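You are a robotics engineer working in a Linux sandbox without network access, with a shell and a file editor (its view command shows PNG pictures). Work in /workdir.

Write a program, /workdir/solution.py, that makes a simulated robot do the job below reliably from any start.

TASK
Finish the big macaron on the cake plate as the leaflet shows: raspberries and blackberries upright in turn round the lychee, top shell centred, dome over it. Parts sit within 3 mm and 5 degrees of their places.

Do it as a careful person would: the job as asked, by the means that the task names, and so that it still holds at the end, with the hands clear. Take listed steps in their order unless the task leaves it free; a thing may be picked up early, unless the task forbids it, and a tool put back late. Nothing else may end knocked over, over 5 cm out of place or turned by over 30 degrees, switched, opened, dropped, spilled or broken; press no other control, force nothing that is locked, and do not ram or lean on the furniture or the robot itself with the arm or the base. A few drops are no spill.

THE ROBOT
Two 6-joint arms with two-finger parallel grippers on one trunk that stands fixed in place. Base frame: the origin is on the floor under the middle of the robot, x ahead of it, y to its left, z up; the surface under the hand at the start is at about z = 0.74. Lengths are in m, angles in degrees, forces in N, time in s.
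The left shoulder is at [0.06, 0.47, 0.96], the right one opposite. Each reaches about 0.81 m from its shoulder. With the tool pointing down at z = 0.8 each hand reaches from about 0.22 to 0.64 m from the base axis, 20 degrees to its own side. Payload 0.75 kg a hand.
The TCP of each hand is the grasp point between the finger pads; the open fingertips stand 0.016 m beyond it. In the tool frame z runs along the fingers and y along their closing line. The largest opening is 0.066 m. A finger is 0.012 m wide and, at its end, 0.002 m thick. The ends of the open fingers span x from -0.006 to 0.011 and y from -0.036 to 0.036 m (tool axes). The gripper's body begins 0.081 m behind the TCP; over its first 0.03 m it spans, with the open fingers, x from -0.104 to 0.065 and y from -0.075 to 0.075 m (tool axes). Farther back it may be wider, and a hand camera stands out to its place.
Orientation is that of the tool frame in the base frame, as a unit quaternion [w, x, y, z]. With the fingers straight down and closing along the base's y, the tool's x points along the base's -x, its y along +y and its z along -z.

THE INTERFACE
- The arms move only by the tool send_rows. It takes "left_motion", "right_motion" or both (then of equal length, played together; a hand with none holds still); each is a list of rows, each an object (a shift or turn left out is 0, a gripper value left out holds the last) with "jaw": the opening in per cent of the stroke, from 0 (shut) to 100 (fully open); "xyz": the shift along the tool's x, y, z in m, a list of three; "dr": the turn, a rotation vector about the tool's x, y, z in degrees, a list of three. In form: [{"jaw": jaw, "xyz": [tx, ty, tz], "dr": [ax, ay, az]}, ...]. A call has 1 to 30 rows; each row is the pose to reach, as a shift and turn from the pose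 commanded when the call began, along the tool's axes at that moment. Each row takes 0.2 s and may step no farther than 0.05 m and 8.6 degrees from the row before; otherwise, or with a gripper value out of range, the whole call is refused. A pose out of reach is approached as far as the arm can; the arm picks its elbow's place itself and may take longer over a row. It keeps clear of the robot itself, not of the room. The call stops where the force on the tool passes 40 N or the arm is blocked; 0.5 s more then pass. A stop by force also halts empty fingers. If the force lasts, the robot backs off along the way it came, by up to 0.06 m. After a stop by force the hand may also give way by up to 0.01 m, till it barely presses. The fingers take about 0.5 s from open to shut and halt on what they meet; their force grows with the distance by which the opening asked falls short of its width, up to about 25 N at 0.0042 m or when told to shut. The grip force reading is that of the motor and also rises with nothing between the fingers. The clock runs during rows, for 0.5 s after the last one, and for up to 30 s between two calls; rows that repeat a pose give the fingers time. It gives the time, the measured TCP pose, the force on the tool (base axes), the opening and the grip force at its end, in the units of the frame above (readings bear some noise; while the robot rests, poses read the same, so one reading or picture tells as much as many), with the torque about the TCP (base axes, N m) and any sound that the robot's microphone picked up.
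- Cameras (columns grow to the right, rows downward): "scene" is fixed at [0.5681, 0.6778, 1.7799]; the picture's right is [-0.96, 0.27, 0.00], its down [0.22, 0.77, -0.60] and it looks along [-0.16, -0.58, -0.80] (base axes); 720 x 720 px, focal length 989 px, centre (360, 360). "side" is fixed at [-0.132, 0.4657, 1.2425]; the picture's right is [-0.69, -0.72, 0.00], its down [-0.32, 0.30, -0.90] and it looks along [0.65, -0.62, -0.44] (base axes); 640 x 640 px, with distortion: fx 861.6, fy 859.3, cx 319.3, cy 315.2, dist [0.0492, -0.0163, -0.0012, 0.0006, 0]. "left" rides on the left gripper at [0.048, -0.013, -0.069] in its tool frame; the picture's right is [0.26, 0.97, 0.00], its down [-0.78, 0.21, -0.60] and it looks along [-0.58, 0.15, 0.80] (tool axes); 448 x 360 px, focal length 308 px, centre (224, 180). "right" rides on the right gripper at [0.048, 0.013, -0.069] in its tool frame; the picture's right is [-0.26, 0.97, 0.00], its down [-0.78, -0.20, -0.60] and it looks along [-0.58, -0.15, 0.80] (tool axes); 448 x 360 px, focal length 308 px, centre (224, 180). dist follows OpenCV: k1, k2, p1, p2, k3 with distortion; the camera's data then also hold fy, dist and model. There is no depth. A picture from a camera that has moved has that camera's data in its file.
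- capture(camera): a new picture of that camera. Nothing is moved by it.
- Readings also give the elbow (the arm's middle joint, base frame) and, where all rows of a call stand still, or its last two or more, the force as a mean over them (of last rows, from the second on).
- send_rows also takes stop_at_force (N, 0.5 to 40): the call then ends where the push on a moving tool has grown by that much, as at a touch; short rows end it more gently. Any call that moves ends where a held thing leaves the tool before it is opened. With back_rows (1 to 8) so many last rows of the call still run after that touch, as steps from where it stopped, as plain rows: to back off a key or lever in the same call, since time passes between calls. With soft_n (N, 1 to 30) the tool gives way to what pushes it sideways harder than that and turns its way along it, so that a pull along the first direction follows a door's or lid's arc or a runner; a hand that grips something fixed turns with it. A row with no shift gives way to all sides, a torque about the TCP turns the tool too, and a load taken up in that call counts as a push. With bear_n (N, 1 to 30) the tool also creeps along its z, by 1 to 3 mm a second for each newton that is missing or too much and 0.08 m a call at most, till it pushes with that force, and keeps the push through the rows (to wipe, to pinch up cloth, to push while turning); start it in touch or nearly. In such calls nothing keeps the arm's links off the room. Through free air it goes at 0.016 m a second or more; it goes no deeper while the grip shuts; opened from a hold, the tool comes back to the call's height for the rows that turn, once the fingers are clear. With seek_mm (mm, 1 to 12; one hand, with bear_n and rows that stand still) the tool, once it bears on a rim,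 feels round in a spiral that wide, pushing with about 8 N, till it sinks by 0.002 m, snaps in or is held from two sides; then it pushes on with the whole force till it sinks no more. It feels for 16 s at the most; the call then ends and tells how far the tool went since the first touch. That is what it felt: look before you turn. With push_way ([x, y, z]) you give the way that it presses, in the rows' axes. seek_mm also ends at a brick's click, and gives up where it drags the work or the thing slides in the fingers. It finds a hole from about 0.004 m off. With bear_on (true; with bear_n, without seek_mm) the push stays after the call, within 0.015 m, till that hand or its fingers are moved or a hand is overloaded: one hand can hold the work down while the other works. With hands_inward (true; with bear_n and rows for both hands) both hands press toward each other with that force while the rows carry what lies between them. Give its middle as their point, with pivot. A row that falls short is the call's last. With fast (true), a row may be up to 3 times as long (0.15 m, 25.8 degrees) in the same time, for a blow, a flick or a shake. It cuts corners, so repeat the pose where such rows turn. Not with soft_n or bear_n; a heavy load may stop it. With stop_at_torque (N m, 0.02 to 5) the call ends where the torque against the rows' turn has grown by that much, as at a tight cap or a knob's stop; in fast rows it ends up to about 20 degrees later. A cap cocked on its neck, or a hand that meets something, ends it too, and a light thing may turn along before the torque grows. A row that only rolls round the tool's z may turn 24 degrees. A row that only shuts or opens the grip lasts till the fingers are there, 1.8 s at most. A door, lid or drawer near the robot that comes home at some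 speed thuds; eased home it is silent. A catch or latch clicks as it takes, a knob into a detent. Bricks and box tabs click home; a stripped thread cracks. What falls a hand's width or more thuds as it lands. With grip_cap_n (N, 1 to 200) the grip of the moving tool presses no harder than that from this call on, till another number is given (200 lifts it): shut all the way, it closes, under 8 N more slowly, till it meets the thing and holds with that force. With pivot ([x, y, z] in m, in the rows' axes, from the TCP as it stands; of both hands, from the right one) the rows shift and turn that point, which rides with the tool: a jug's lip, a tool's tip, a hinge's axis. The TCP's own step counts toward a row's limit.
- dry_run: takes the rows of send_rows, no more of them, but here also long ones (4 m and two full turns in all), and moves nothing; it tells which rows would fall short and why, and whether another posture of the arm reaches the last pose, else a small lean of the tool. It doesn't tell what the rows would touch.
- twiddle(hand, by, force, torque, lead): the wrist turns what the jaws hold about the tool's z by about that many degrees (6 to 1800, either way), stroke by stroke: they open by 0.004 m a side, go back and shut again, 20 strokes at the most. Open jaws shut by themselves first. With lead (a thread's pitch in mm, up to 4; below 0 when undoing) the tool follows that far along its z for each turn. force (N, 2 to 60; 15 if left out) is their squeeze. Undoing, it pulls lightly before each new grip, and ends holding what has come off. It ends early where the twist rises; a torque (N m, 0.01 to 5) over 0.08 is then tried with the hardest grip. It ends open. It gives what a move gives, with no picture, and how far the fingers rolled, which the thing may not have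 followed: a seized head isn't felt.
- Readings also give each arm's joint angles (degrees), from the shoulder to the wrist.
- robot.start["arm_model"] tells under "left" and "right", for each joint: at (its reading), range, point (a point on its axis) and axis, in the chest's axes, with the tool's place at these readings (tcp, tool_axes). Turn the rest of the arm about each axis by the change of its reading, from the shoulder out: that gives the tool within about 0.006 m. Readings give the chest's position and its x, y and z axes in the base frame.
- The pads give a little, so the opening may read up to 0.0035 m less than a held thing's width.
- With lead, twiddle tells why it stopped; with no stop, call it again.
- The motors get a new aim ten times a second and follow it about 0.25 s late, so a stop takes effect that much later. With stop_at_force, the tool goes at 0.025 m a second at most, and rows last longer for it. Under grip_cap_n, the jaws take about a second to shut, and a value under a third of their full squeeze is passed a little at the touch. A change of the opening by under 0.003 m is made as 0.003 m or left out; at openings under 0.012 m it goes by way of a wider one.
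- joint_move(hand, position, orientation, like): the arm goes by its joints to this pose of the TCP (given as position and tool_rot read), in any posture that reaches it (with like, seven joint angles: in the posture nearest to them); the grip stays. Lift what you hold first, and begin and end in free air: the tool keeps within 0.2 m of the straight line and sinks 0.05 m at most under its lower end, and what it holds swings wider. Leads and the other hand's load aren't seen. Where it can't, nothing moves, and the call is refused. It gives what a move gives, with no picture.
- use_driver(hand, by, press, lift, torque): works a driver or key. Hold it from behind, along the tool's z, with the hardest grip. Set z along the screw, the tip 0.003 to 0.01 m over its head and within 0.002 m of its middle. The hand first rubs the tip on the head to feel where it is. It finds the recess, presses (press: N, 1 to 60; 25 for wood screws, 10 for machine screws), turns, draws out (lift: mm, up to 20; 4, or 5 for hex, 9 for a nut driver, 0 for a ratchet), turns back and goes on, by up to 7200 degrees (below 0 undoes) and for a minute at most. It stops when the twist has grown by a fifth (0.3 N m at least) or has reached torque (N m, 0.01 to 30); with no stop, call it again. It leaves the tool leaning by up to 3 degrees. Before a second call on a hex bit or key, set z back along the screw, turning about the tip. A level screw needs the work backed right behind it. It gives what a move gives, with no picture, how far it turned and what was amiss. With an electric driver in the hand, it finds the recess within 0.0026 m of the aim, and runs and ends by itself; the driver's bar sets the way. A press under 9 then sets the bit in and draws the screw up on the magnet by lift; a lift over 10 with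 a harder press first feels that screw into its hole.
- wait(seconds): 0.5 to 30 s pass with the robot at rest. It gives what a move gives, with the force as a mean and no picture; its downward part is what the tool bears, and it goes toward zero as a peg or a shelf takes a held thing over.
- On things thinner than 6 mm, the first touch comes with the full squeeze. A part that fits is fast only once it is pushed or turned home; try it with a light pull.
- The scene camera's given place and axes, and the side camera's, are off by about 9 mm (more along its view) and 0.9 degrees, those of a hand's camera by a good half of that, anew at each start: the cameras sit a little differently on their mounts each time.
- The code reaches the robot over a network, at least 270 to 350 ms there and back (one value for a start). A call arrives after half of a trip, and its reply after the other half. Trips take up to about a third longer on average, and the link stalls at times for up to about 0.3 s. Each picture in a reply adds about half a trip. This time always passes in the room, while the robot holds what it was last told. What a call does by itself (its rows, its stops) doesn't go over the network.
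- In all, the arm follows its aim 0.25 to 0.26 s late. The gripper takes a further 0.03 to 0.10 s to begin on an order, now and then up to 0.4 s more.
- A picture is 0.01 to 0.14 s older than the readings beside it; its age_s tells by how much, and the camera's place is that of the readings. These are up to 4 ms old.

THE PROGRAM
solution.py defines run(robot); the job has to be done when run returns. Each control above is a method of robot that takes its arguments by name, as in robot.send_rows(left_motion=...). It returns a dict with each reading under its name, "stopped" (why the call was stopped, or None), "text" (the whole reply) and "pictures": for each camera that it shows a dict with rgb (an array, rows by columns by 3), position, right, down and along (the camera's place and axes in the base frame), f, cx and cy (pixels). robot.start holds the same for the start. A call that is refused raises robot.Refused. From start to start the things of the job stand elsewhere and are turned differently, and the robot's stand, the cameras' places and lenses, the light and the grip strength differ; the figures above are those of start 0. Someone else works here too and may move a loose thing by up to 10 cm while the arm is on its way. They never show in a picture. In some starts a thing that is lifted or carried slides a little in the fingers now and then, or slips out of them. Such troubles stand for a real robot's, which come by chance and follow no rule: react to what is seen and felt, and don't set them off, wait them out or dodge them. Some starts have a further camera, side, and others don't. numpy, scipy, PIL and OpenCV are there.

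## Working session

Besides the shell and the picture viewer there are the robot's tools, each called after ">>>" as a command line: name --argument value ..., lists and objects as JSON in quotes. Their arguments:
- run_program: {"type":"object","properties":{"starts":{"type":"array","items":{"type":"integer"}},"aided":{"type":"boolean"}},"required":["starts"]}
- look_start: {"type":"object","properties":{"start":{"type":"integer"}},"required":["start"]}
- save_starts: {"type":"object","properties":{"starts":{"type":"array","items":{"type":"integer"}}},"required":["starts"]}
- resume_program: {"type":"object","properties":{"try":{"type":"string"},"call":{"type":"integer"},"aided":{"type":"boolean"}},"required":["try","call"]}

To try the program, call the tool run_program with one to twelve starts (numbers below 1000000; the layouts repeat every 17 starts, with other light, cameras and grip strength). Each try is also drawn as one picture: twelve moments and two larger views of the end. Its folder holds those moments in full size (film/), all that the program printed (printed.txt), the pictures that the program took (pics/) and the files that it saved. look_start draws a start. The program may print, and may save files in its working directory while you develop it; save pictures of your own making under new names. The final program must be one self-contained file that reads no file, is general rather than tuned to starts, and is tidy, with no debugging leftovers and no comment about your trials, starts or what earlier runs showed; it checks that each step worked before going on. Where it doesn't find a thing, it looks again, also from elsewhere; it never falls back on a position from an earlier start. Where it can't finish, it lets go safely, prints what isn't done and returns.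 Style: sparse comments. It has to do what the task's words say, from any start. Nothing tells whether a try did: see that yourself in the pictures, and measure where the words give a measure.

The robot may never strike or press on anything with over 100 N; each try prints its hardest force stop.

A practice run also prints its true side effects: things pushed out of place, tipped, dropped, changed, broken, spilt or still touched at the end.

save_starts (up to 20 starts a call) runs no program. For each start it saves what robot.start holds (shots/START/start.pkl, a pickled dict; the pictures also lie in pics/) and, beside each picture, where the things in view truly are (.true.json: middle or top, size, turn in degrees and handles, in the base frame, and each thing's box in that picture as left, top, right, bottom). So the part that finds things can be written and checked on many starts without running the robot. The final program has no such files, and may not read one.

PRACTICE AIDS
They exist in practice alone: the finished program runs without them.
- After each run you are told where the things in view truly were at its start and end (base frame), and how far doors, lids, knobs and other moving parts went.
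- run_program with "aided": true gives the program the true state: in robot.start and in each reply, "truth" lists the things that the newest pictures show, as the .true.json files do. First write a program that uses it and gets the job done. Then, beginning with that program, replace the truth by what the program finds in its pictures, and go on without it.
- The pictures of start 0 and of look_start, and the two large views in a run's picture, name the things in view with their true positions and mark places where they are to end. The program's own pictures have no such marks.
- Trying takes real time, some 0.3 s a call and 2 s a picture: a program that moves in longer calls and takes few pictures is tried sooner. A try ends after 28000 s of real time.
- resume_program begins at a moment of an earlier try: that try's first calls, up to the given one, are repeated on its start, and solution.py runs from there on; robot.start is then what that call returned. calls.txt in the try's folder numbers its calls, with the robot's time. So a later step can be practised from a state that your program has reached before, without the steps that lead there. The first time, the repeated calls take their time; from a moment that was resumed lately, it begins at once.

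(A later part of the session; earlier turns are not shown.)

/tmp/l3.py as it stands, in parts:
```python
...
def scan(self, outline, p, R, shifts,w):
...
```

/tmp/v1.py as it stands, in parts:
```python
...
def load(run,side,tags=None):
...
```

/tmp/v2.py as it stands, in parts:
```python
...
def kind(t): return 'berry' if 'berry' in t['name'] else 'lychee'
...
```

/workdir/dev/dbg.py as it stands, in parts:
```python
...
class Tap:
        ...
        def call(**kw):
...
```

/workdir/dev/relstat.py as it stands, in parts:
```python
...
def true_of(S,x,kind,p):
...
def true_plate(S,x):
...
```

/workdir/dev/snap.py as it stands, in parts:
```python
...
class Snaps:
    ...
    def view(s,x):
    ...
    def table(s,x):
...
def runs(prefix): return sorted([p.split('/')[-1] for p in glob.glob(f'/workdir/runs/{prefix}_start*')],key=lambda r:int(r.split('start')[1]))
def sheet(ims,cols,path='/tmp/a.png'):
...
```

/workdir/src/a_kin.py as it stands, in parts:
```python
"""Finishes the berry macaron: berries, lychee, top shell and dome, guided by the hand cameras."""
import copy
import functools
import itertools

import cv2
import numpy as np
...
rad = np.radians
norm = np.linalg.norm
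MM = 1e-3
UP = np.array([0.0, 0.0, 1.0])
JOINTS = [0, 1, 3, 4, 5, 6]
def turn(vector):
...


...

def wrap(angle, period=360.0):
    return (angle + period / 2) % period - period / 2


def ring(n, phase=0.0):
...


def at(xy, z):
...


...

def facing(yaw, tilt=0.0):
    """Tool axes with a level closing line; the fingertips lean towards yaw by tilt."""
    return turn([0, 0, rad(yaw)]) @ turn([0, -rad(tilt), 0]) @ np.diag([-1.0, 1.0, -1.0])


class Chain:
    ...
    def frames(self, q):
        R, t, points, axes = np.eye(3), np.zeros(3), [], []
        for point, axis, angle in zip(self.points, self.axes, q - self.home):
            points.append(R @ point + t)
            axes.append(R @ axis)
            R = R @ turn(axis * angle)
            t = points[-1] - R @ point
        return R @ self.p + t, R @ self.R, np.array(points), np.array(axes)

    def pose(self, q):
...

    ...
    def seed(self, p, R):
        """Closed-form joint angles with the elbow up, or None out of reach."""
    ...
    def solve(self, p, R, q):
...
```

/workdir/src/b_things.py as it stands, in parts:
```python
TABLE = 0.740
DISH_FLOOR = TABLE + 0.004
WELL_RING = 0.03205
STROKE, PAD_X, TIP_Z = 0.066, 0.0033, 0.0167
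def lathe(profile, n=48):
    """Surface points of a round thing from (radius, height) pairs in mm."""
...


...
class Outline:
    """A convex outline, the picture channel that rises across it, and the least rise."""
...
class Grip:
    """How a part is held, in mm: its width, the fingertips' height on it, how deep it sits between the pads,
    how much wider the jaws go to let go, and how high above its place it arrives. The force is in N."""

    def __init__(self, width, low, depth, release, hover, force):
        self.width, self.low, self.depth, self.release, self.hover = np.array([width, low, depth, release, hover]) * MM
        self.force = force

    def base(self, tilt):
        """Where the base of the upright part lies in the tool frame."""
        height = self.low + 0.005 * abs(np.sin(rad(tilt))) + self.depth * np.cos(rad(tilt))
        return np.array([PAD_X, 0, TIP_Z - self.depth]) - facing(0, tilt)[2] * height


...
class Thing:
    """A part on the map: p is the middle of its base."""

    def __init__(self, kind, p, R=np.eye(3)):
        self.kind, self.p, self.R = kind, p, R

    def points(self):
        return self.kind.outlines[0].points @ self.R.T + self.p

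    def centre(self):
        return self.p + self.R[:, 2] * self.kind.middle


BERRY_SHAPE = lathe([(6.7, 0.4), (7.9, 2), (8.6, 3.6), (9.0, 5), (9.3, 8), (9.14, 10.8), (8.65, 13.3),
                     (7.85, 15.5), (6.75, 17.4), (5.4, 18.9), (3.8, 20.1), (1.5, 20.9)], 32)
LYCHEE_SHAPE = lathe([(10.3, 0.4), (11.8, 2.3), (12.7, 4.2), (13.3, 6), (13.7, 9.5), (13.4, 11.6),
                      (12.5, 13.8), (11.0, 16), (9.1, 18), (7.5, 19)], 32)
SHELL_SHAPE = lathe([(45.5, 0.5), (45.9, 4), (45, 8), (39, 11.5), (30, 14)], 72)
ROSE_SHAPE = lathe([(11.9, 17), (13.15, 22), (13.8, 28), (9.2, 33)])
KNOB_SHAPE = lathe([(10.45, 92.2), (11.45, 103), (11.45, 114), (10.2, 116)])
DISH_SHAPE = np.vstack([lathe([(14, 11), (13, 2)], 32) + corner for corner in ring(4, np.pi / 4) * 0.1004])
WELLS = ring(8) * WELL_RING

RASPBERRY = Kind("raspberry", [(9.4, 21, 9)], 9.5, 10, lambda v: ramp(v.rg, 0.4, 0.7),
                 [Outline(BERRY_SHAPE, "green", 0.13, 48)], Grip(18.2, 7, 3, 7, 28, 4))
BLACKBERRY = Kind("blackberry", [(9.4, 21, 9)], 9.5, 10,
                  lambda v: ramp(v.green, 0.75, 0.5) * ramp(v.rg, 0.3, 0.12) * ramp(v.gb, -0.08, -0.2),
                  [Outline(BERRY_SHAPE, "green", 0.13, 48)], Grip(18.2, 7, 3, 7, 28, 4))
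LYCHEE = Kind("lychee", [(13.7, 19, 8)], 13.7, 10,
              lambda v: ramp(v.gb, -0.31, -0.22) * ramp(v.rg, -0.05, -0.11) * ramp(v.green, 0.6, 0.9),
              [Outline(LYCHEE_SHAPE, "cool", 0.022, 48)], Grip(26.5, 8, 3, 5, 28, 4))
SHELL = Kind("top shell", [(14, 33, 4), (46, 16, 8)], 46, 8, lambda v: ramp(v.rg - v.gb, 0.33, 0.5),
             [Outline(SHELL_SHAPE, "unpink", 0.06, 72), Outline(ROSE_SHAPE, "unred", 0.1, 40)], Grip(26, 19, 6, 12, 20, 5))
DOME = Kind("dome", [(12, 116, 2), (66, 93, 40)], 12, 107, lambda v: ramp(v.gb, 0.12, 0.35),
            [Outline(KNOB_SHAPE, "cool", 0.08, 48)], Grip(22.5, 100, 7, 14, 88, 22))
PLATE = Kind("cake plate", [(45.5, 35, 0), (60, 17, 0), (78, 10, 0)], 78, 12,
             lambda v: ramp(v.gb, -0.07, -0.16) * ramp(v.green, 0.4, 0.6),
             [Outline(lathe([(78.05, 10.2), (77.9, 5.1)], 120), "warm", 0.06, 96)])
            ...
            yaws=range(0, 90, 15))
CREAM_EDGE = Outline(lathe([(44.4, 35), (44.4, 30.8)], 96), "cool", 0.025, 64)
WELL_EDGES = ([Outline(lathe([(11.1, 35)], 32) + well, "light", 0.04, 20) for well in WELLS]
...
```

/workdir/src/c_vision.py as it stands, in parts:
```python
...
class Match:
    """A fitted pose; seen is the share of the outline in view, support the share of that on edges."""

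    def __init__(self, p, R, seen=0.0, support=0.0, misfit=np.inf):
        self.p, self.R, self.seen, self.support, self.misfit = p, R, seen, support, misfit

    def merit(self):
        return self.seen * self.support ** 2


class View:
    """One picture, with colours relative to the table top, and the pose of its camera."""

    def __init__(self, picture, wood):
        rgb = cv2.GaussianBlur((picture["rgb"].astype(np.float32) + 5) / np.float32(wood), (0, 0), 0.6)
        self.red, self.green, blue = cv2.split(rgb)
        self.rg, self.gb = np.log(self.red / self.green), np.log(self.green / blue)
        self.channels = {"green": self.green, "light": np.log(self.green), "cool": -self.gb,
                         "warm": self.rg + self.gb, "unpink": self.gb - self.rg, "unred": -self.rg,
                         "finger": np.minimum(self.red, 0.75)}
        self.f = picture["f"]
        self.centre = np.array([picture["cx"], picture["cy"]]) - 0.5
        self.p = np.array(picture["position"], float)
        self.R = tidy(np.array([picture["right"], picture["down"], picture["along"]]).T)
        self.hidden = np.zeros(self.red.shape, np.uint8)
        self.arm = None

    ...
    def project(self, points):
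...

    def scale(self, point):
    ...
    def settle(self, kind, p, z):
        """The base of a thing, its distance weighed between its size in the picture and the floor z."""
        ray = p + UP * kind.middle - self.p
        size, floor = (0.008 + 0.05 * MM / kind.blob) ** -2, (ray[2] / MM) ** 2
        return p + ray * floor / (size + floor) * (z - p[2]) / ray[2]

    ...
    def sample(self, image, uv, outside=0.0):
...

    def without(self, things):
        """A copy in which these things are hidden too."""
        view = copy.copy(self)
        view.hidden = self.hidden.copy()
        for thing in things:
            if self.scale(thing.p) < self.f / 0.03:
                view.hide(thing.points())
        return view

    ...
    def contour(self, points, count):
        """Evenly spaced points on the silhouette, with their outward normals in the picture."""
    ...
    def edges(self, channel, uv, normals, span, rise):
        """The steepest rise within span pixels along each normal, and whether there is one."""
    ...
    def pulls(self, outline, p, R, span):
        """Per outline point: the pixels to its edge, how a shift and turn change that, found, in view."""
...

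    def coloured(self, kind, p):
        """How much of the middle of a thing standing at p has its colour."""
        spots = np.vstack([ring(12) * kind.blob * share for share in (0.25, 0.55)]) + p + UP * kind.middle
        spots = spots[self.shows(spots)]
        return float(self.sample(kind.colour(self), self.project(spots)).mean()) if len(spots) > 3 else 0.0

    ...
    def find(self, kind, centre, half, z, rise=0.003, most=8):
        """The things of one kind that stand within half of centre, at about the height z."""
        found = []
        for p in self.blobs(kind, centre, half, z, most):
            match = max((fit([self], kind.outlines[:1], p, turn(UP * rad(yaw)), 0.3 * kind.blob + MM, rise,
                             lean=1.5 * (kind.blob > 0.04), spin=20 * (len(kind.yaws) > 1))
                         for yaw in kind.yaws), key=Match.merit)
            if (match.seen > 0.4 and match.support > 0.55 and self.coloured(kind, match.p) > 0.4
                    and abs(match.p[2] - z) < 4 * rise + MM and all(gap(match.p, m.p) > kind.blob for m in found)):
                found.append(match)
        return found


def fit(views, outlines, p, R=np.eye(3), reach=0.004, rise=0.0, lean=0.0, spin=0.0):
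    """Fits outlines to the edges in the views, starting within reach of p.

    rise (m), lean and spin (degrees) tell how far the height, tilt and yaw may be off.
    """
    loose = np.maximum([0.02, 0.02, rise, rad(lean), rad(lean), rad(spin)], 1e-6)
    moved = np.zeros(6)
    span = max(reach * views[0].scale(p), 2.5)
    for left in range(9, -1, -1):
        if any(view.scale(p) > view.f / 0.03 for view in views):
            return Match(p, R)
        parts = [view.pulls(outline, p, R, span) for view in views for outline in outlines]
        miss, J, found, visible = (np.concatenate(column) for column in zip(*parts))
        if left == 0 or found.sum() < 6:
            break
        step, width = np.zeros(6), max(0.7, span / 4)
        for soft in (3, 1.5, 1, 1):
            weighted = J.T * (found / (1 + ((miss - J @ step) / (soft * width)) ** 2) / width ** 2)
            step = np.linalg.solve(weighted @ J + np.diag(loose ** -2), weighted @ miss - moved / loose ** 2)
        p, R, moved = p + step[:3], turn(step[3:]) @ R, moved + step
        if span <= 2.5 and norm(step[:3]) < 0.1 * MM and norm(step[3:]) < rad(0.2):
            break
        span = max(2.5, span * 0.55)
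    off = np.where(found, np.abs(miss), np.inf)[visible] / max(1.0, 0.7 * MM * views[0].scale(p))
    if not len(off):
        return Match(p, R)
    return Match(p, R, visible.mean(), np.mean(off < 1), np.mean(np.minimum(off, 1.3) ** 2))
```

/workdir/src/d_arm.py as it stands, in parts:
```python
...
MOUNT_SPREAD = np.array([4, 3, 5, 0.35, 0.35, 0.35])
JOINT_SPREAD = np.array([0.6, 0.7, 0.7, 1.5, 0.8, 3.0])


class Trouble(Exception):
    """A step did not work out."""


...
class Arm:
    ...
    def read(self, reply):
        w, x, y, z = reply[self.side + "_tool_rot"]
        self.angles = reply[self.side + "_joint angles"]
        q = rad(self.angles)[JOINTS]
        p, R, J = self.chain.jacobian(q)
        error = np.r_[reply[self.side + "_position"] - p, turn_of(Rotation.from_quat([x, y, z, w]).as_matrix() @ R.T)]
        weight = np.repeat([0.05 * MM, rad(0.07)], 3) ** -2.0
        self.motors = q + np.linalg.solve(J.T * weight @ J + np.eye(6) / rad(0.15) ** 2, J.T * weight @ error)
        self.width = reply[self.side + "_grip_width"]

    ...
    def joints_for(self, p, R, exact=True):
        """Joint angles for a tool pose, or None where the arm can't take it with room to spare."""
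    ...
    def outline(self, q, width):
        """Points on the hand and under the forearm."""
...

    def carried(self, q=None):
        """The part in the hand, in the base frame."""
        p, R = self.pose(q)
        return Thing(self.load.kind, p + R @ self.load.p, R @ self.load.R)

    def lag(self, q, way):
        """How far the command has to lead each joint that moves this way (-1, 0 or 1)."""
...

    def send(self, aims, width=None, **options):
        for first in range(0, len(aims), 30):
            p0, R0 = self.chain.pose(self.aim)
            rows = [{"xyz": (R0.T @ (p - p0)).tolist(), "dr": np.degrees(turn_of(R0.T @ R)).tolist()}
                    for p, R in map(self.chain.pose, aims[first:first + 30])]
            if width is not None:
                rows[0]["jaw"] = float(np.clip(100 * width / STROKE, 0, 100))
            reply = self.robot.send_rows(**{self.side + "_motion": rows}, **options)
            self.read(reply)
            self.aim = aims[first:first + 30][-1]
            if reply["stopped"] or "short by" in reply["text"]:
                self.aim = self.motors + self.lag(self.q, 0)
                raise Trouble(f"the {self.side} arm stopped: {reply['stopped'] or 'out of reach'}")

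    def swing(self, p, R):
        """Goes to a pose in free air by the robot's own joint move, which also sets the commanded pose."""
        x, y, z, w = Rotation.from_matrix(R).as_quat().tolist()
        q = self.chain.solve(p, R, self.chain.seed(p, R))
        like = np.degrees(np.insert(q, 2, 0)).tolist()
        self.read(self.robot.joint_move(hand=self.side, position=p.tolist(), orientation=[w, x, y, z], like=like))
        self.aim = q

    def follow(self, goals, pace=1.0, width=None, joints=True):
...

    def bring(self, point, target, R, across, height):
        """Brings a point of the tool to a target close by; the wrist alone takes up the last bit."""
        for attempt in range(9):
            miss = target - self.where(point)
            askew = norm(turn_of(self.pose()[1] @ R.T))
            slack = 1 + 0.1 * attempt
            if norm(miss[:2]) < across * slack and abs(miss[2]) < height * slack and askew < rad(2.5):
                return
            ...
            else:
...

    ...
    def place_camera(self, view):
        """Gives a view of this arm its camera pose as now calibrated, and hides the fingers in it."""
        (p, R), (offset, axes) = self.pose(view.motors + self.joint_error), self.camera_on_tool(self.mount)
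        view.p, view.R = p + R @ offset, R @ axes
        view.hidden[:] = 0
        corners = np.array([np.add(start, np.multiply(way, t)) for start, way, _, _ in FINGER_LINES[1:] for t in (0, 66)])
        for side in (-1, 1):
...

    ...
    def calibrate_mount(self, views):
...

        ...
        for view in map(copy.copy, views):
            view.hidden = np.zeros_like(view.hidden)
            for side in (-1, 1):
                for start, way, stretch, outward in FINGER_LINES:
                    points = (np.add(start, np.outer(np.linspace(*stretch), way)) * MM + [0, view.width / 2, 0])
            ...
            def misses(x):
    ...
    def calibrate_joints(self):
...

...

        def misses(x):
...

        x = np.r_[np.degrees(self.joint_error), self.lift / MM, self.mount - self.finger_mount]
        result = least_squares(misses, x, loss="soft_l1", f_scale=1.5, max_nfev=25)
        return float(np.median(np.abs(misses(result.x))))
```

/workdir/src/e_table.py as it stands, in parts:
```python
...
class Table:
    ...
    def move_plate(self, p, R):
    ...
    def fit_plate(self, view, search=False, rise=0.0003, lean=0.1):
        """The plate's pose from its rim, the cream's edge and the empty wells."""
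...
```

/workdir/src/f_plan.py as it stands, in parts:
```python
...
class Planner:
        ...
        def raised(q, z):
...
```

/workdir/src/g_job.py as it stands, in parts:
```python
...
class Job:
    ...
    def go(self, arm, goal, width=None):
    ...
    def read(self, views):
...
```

View /tmp/a.png

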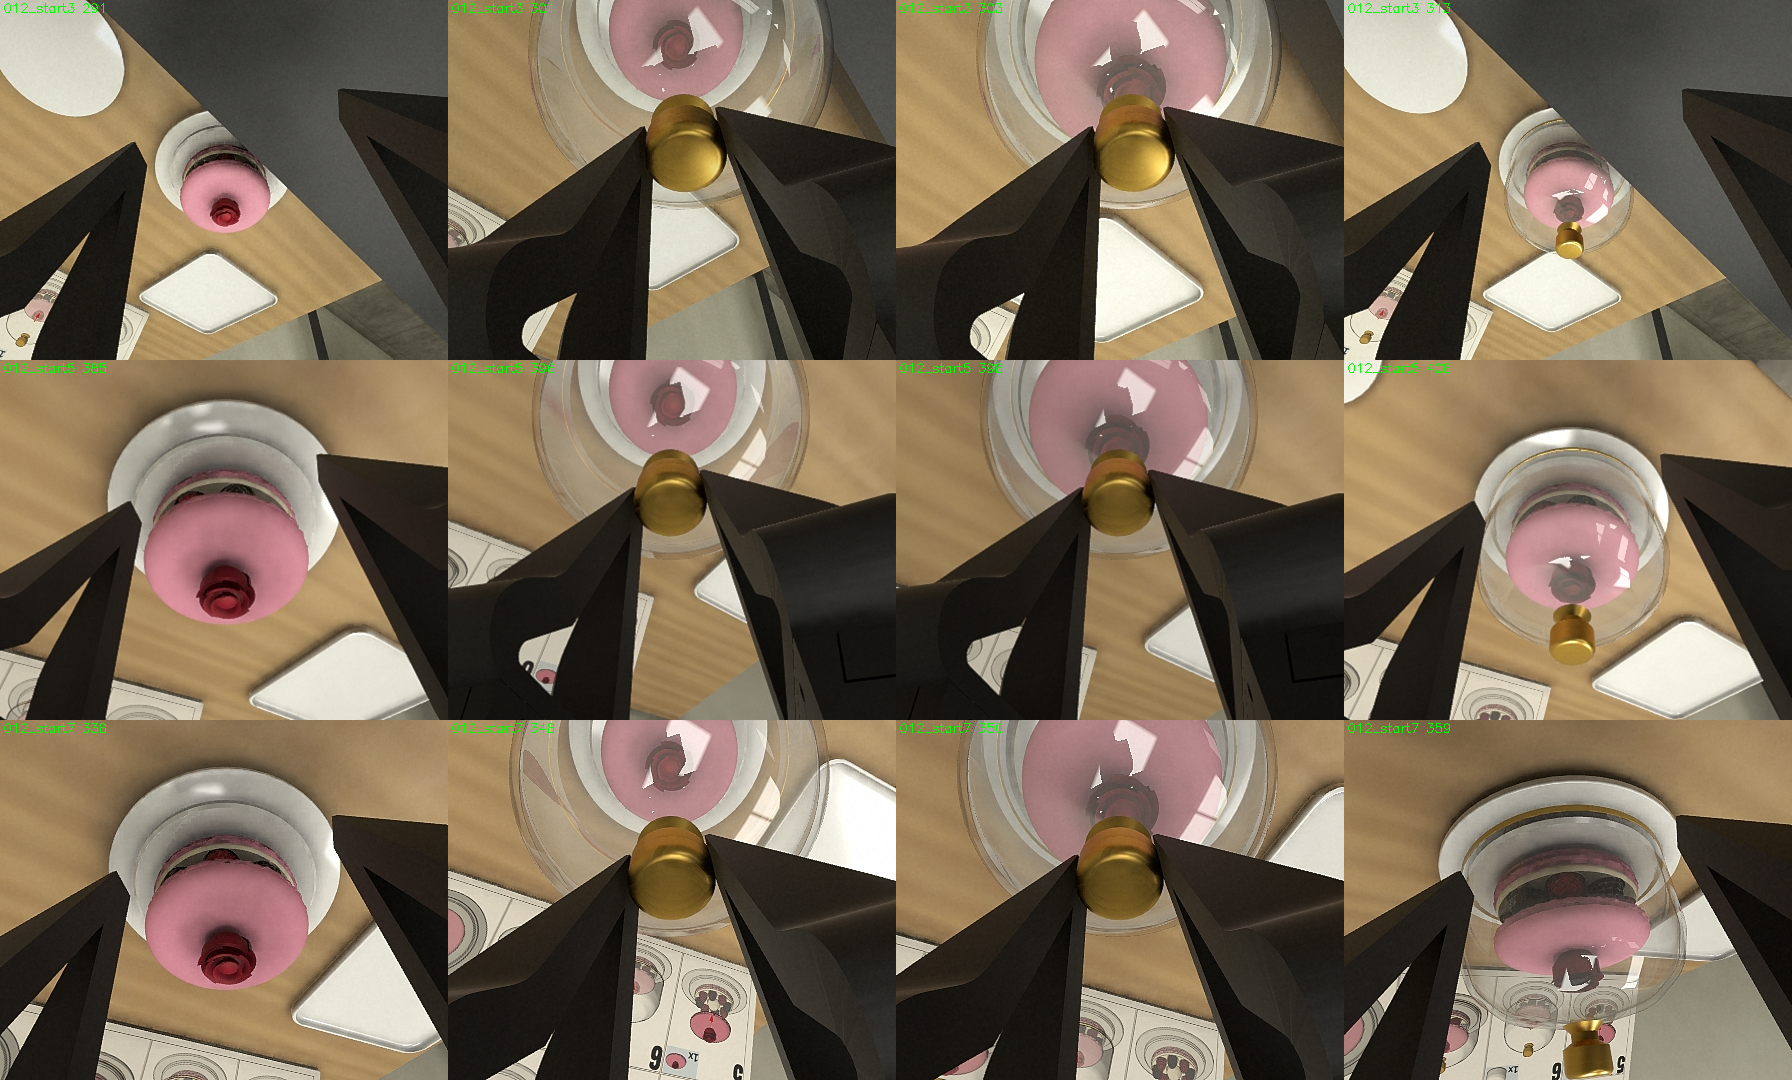

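```bash
cd /workdir && cat > /tmp/d2.py <<'EOF'
__name__='x'
exec(open('/workdir/dev/relstat.py').read())
ims=[]
for run in runs('012')+runs('009'):
    try: S=Snaps(run)
    except Exception: continue
    for x in S.snaps:
        if 10 in x['seated'] and x['tag'] in('look_at',):
            v=S.view(x); T=S.table(x); d=T.seated[10]; pm=T.fit_plate(v); T.move_plate(pm.p,pm.R)
            tr,t=true_of(S,x,'dome',d.p); tp,tR=true_plate(S,x)
            k=fit([v],DOME.outlines,d.p,reach=.005,rise=.0005)
            s=f"{run} true {((tr-tp)*1e3).round()} knob {((k.p-pm.p)*1e3).round(1)} {k.seen:.2f}"
            w=v.without([T.seated[9]])
            for r in (65,65.5,66,66.5):
                O=Outline(lathe([(r,.2),(r,3)],96),'cool',.06,72)
                m=fit([w],[O],pm.p+UP*.01,reach=.004,rise=.0005); s+=f' | {r} {((m.p-pm.p)*1e3).round(1)} {m.seen:.2f} {m.support:.2f}'
            print(s)
            rgb=S.rgb(x); u=v.project(pm.p+UP*.03); sc=v.scale(pm.p)*.1
            M=np.array([[250/sc,0,250-u[0]*250/sc],[0,250/sc,250-u[1]*250/sc]]); ims.append(cv2.warpAffine(rgb,M,(500,500),flags=cv2.INTER_CUBIC))
sheet(ims[:6],3)
EOF
python3 /tmp/d2.py
```

```text
012_start3 true [ 0.  0. 10.] knob [-0.3  1.   9.8] 1.00 | 65 [ 0.2 -0.8 10. ] 0.67 0.31 | 65.5 [ 0.2 -0.2 10. ] 0.68 0.31 | 66 [-0.1  0.3 10. ] 0.68 0.31 | 66.5 [ 0.1  0.7 10. ] 0.68 0.29
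012_start5 true [ 0.  0. 10.] knob [-0.6  0.3  9.7] 1.00 | 65 [-1.4 -0.1 10.5] 0.67 0.60 | 65.5 [-1.   0.2 10.5] 0.67 0.69 | 66 [-0.4  0.5 10.3] 0.67 0.69 | 66.5 [ 0.2  0.8 10. ] 0.67 0.69
012_start7 true [ 1.  0. 10.] knob [-0.2  0.  10.1] 0.96 | 65 [-0.5 -0.3 11.4] 0.65 0.94 | 65.5 [ 0.4  0.3 10.9] 0.65 0.94 | 66 [ 1.3  0.9 10.3] 0.65 0.94 | 66.5 [2.2 1.5 9.6] 0.65 0.94
012_start9 true [-1.  0. 10.] knob [-0.4  0.2  9.2] 1.00 | 65 [-1.6 -0.5 10.5] 0.67 0.60 | 65.5 [-1.2 -0.1 10.5] 0.67 0.69 | 66 [-0.7  0.3 10.2] 0.67 0.69 | 66.5 [-0.2  0.8  9.9] 0.67 0.69
012_start14 true [ 1.  0. 10.] knob [ 0.5 -0.8  9.7] 1.00 | 65 [ 0.4  0.1 10.5] 0.65 0.64 | 65.5 [ 0.8 -0.3 10.4] 0.67 0.65 | 66 [ 1.4 -0.7 10.1] 0.68 0.65 | 66.5 [ 1.8 -1.1  9.8] 0.68 0.61
```

View /tmp/a.png

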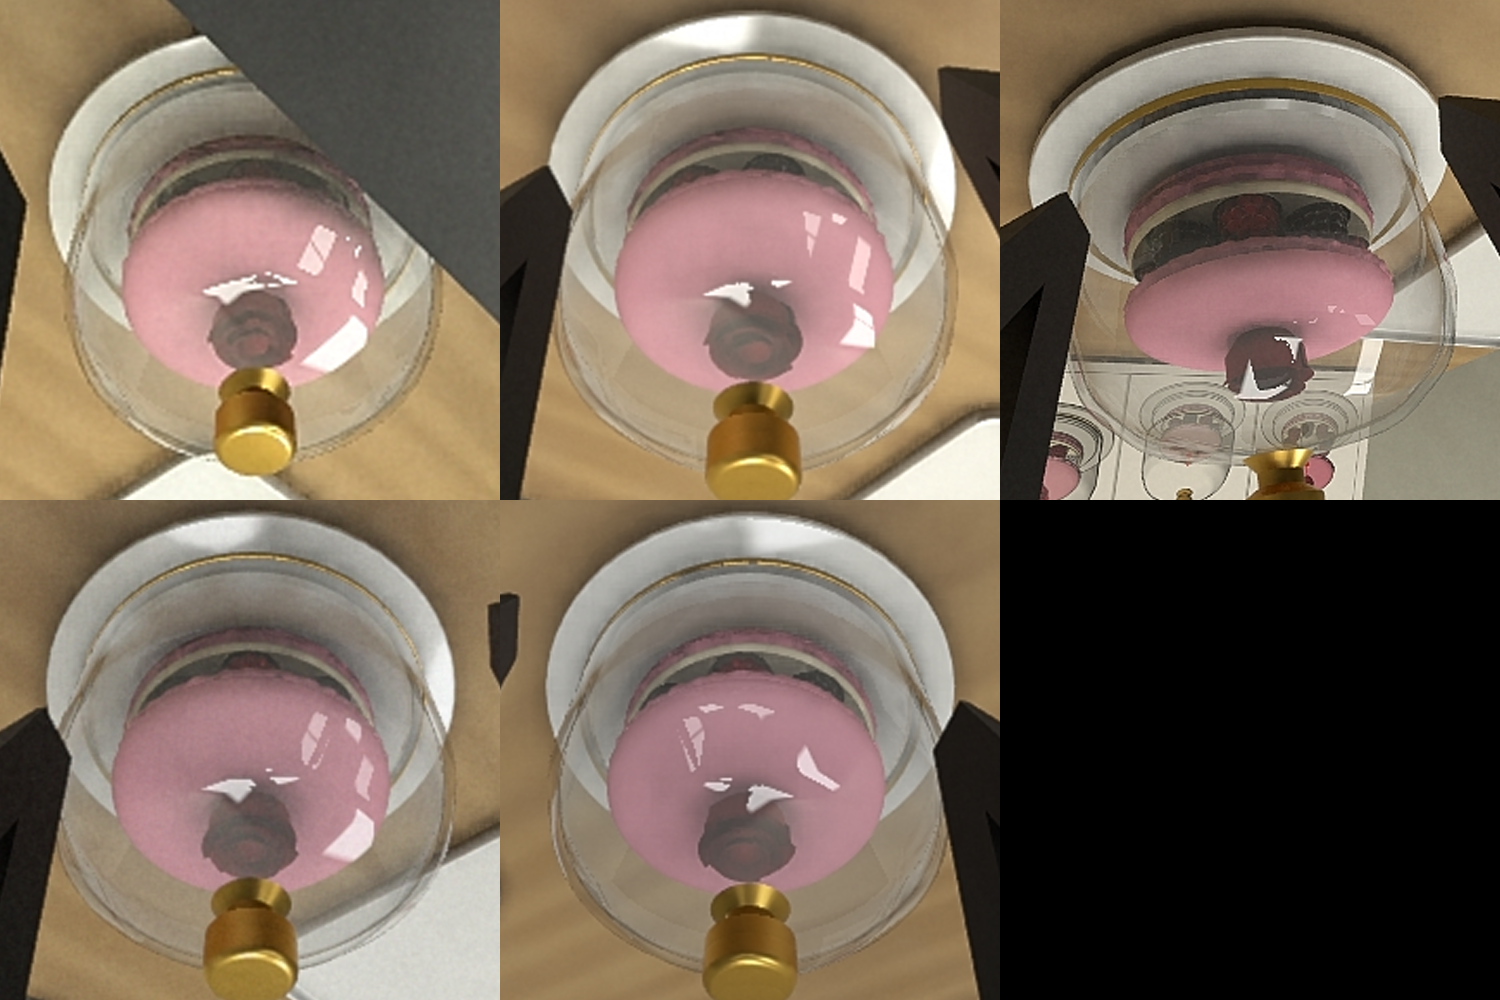

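```bash
cd /workdir && cp -r src /tmp/src_old && python3 - <<'EOF'
import re
def sub(path, old, new, count=1):
    s=open(path).read(); assert old in s, (path, old); open(path,'w').write(s.replace(old,new,count))
a='src/a_kin.py'
sub(a,'import copy\nimport functools\nimport itertools\n','import copy\nimport functools\nimport itertools\nfrom collections import namedtuple\n')
sub(a,'''def facing(yaw''','''def angle(a, b):
    """Degrees between two unit vectors."""
    return float(np.degrees(np.arccos(np.clip(a @ b, -1, 1))))


def facing(yaw''')
s=open(a).read()
s=s.replace("for point, axis, angle in zip(self.points, self.axes, q - self.home):","for point, axis, change in zip(self.points, self.axes, q - self.home):").replace("R = R @ turn(axis * angle)","R = R @ turn(axis * change)").replace("def wrap(angle, period=360.0):\n    return (angle + period / 2)","def wrap(value, period=360.0):\n    return (value + period / 2)")
open(a,'w').write(s)

b='src/b_things.py'
sub(b,'''    """How a part is held, in mm: its width, the fingertips' height on it, how deep it sits between the pads,
    how much wider the jaws go to let go, and how high above its place it arrives. The force is in N."""

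    def __init__(self, width, low, depth, release, hover, force):
        self.width, self.low, self.depth, self.release, self.hover = np.array([width, low, depth, release, hover]) * MM
        self.force = force
''','''    """How a part is held, in mm: its width, the fingertips' height on it, how deep it sits between the pads, how
    much wider the jaws go to let go, and how high above its place it arrives and is let go. The force is in N."""

    def __init__(self, *sizes, force):
        self.width, self.low, self.depth, self.release, self.hover, self.drop = np.array(sizes) * MM
        self.force = force
''')
sub(b,'''    """A part on the map: p is the middle of its base."""
''','''    """A part on the map: p is the point of the floor under its centre, R its turn about that centre."""
''')
sub(b,'''    def points(self):
        return self.kind.outlines[0].points @ self.R.T + self.p

    def centre(self):
        return self.p + self.R[:, 2] * self.kind.middle
''','''    def centre(self):
        return self.p + UP * self.kind.middle

    def base(self):
        return self.centre() - self.R[:, 2] * self.kind.middle

    def points(self):
        return self.kind.outlines[0].points @ self.R.T + self.base()

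    def lean(self):
        return angle(self.R[:, 2], UP)
''')
sub(b,'lathe([(10.45, 92.2), (11.45, 103), (11.45, 114), (10.2, 116)])','lathe([(10.6, 92.2), (11.6, 103), (11.6, 114), (10.35, 116)])')
s=open(b).read()
s=s.replace('Grip(18.2, 7, 3, 7, 28, 4)','BERRY_GRIP').replace('Grip(26.5, 8, 3, 5, 28, 4)','Grip(26.5, 5.5, 3, 5, 28, 1.5, force=4)').replace(' Outline(ROSE_SHAPE, "unred", 0.1, 40)], Grip(26, 19, 6, 12, 20, 5))',' Outline(ROSE_SHAPE, "unred", 0.1, 40)],\n             Grip(26, 19, 6, 12, 20, 2.5, force=5))').replace('Grip(22.5, 100, 7, 14, 88, 22)','Grip(22.5, 100, 7, 14, 88, 1.5, force=22)')
s=s.replace('WELLS = ring(8) * WELL_RING\n','WELLS = ring(8) * WELL_RING\nBERRY_GRIP = Grip(18.2, 4.8, 3, 7, 28, 1.5, force=4)\n')
s=s.replace('''CREAM_EDGE =''','''BERRIES = (RASPBERRY, BLACKBERRY)
FRUIT = BERRIES + (LYCHEE,)
LYCHEE_ON_CREAM = Outline(LYCHEE_SHAPE, "dark", 0.3, 64)
CREAM_EDGE =''')
open(b,'w').write(s)

c='src/c_vision.py'
sub(c,'''        return self.seen * self.support ** 2
''','''        return self.seen * self.support ** 2

    def good(self, seen=0.25):
        return self.seen > seen and self.support > 0.55

    def thing(self, kind):
        return Thing(kind, self.p + (self.R[:, 2] - UP) * kind.middle, self.R)
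''')
sub(c,'''    def __init__(self, p, R, seen=0.0, support=0.0, misfit=np.inf):
        self.p, self.R, self.seen, self.support, self.misfit = p, R, seen, support, misfit''','''    def __init__(self, p, R, seen=0.0, support=0.0):
        self.p, self.R, self.seen, self.support = p, R, seen, support''')
sub(c,'''    return Match(p, R, visible.mean(), np.mean(off < 1), np.mean(np.minimum(off, 1.3) ** 2))''','''    return Match(p, R, visible.mean(), np.mean(off < 1))''')
sub(c,'''        self.channels = {"green": self.green, "light": np.log(self.green), "cool": -self.gb,
                         "warm": self.rg + self.gb, "unpink": self.gb - self.rg, "unred": -self.rg,
                         "finger": np.minimum(self.red, 0.75)}''','''        self.channels = {"green": self.green, "light": np.log(self.green), "dark": -np.log(self.green),
                         "cool": -self.gb, "warm": self.rg + self.gb, "unpink": self.gb - self.rg, "unred": -self.rg,
                         "finger": np.minimum(self.red, 0.75)}''')
sub(c,'''        """The base of a thing, its distance weighed between its size in the picture and the floor z."""''','''        """Where a thing stands, its distance weighed between its size in the picture and the floor z."""''')
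sub(c,'''    def without(self, things):''','''    def hide_trunk(self):
        rows, columns = np.ogrid[:self.hidden.shape[0], :self.hidden.shape[1]]
        ahead, up = (((columns - self.centre[0]) * self.R[k, 0] + (rows - self.centre[1]) * self.R[k, 1]) / self.f
                     + self.R[k, 2] for k in (0, 2))
        self.hidden[(self.p[2] - TRUNK_TOP) * ahead < (self.p[0] - TRUNK_FRONT) * up] |= self.p[2] > TRUNK_TOP

    def without(self, things):''')
sub(c,'''    def coloured(self, kind, p):
        """How much of the middle of a thing standing at p has its colour."""
        spots = np.vstack([ring(12) * kind.blob * share for share in (0.25, 0.55)]) + p + UP * kind.middle
''','''    def scan(self, outline, p, reach):
        """The level shift within reach under which an upright outline lies best on its edges."""
        line = np.linspace(-reach, reach, 29)
        shifts = np.array([(x, y, 0) for x in line for y in line if np.hypot(x, y) <= reach])
        points, normals = self.contour(outline.points + p, outline.count)
        uv, channel = self.project(points + shifts[:, None]), self.channels[outline.channel]
        shown = self.sample(self.hidden, uv, 1) < 0.5
        score = (np.tanh((self.sample(channel, uv + normals) - self.sample(channel, uv - normals)) / outline.rise)
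                 * shown).mean(1)
        return Match(p + shifts[score.argmax()], np.eye(3), shown[score.argmax()].mean(), score.max())

    def coloured(self, kind, p):
        """How much of a thing standing at p has its colour."""
        shares = (0.7, 0.9) if kind is PLATE else (0.25, 0.55)
        spots = np.vstack([ring(12) * kind.blob * share for share in shares]) + p + UP * kind.middle
''')
sub(c,'''            match = max((fit([self], kind.outlines[:1], p, turn(UP * rad(yaw)), 0.3 * kind.blob + MM, rise,
                             lean=1.5 * (kind.blob > 0.04), spin=20 * (len(kind.yaws) > 1))
                         for yaw in kind.yaws), key=Match.merit)
            if (match.seen > 0.4 and match.support > 0.55 and self.coloured(kind, match.p) > 0.4
                    and abs''','''            match = max((self.fit(kind.outlines[:1], p, turn(UP * rad(yaw)), 0.3 * kind.blob + MM, rise,
                                  lean=1.5 * (kind.blob > 0.04), spin=20 * (len(kind.yaws) > 1))
                         for yaw in kind.yaws), key=Match.merit)
            if (match.good(0.4) and self.coloured(kind, match.p) > 0.4
                    and abs''')
s=open(c).read()
i=s.index('\n\ndef fit(views')
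s=s[:i]+'''
    def fit(self, outlines, p, R=np.eye(3), reach=0.004, rise=0.0, lean=0.0, spin=0.0, drift=0.02):
        """Fits outlines to the picture's edges, starting within reach of p.

        drift and rise (m), lean and spin (degrees) tell how far the place, height, tilt and yaw may be off.
        """
        loose = np.maximum([drift, drift, rise, rad(lean), rad(lean), rad(spin)], 1e-6)
        moved = np.zeros(6)
        span = max(reach * self.scale(p), 2.5)
        for left in range(9, -1, -1):
            if self.scale(p) > self.f / 0.03:
                return Match(p, R)
            parts = [self.pulls(outline, p, R, span) for outline in outlines]
            miss, J, found, visible = (np.concatenate(column) for column in zip(*parts))
            if left == 0 or found.sum() < 6:
                break
            step, width = np.zeros(6), max(0.7, span / 4)
            for soft in (3, 1.5, 1, 1):
                weighted = J.T * (found / (1 + ((miss - J @ step) / (soft * width)) ** 2) / width ** 2)
                step = np.linalg.solve(weighted @ J + np.diag(loose ** -2), weighted @ miss - moved / loose ** 2)
            p, R, moved = p + step[:3], turn(step[3:]) @ R, moved + step
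            if span <= 2.5 and norm(step[:3]) < 0.1 * MM and norm(step[3:]) < rad(0.2):
                break
            span = max(2.5, span * 0.55)
        close = (found & (np.abs(miss) < max(1.0, 0.7 * MM * self.scale(p))))[visible]
        return Match(p, R, visible.mean(), close.mean() if len(close) else 0.0)


'''
open(c,'w').write(s)
sub(b,'DISH_FLOOR = TABLE + 0.004\n','DISH_FLOOR, WELL_FLOOR, CREAM_TOP = TABLE + 0.004, TABLE + 0.030, TABLE + 0.035\nTRUNK_FRONT, TRUNK_TOP = 0.168, 0.87\n')

d='src/d_arm.py'
sub(d,'''class Trouble(Exception):''','''# A part in the hand: its centre and axes in the tool frame.
Load = namedtuple("Load", "kind centre R")


class Trouble(Exception):''')
sub(d,'JOINT_SPREAD = np.array([0.6, 0.7, 0.7, 1.5, 0.8, 3.0])\n\n\n#','JOINT_SPREAD = np.array([0.6, 0.7, 0.7, 1.5, 0.8, 3.0])\n#')
sub(d,'''    def carried(self, q=None):
        """The part in the hand, in the base frame."""
        p, R = self.pose(q)
        return Thing(self.load.kind, p + R @ self.load.p, R @ self.load.R)
''','''    def raised(self, q, z):
        """The posture q with the tool lifted to the height z, and drawn in where the reach demands it."""
        p, R = self.pose(q)
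        inward = at(self.chain.shoulder - p, 0)
        options = (self.joints_for(at(p + inward * share, z), R) for share in np.arange(0, 0.4, 0.03))
        return next((option for option in options if option is not None), q) if z > p[2] else q

    def hold(self, thing):
        p, R = self.pose()
        self.load = Load(thing.kind, R.T @ (thing.centre() - p), R.T @ thing.R)

    def carried(self, q=None):
        """The part in the hand, in the base frame."""
        p, R = self.pose(q)
        return Thing(self.load.kind, p + R @ self.load.centre - UP * self.load.kind.middle, R @ self.load.R)
''')
sub(d,'''    def send(self, aims,''','''    def call(self, name, **arguments):
        try:
            reply = getattr(self.robot, name)(**arguments)
        except self.robot.Refused as refusal:
            raise Trouble(f"{name} was refused: {refusal}") from None
        self.read(reply)
        if reply["stopped"] or "short by" in reply["text"]:
            self.aim = self.motors
            raise Trouble(f"the {self.side} arm stopped: {reply['stopped'] or 'out of reach'}")

    def send(self, aims,''')
sub(d,'''            reply = self.robot.send_rows(**{self.side + "_motion": rows}, **options)
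            self.read(reply)
            self.aim = aims[first:first + 30][-1]
            if reply["stopped"] or "short by" in reply["text"]:
                self.aim = self.motors + self.lag(self.q, 0)
                raise Trouble(f"the {self.side} arm stopped: {reply['stopped'] or 'out of reach'}")

    def swing(self, p, R):
        """Goes to a pose in free air by the robot's own joint move, which also sets the commanded pose."""
        x, y, z, w = Rotation.from_matrix(R).as_quat().tolist()
        q = self.chain.solve(p, R, self.chain.seed(p, R))
        like = np.degrees(np.insert(q, 2, 0)).tolist()
        self.read(self.robot.joint_move(hand=self.side, position=p.tolist(), orientation=[w, x, y, z], like=like))
        self.aim = q
''','''            self.call("send_rows", **{self.side + "_motion": rows}, **options)
            self.aim = aims[first:first + 30][-1]

    def swing(self, q):
        """Goes to a posture in free air by the robot's own joint move, which also sets the commanded pose."""
        aim = q + self.lag(q, 0) - self.joint_error
        p, R = self.chain.pose(aim)
        x, y, z, w = Rotation.from_matrix(R).as_quat().tolist()
        self.call("joint_move", hand=self.side, position=p.tolist(), orientation=[w, x, y, z],
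                  like=np.degrees(np.insert(aim, 2, 0)).tolist())
        self.aim = aim
''')
sub(d,'''    def bring(self,''','''    def line(self, point, R, start, end):
        """Postures that take a point of the tool along a straight line."""
        return [self.solve(p - R @ point, R) for p in np.linspace(start, end, int(norm(end - start) / 0.035) + 2)]

    def bring(self,''')
sub(d,'''        view.hidden[:] = 0
''','''        view.hidden = np.zeros_like(view.hidden)
        view.hide_trunk()
''')
sub(d,'''        self.angles = reply[self.side + "_joint angles"]
        q = rad(self.angles)[JOINTS]''','''        q = rad(reply[self.side + "_joint angles"])[JOINTS]''')
sub(d,'''        """Gives a view of this arm its camera pose as now calibrated, and hides the fingers in it."""''','''        """Gives a view of this arm its camera pose as now calibrated, and hides the robot in it."""''')
sub(d,"        return float(np.median(np.abs(misses(result.x))))\n","        misses(result.x)\n")
sub(d,'''        result = least_squares(misses, x, loss="soft_l1", f_scale=1.5, max_nfev=25)
        misses(result.x)
''','''        misses(least_squares(misses, x, loss="soft_l1", f_scale=1.5, max_nfev=25).x)

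''')
EOF
tail -5 src/d_arm.py | cat -A | cut -c1-60 | tail -4; tail -3 src/b_things.py | cat -A | cut -c1-60
```

```text
        misses(least_squares(misses, x, loss="soft_l1", f_sc
$
$
$
              + [Outline(lathe([(15.7, 35)], 32), "light", 0
$
$
```

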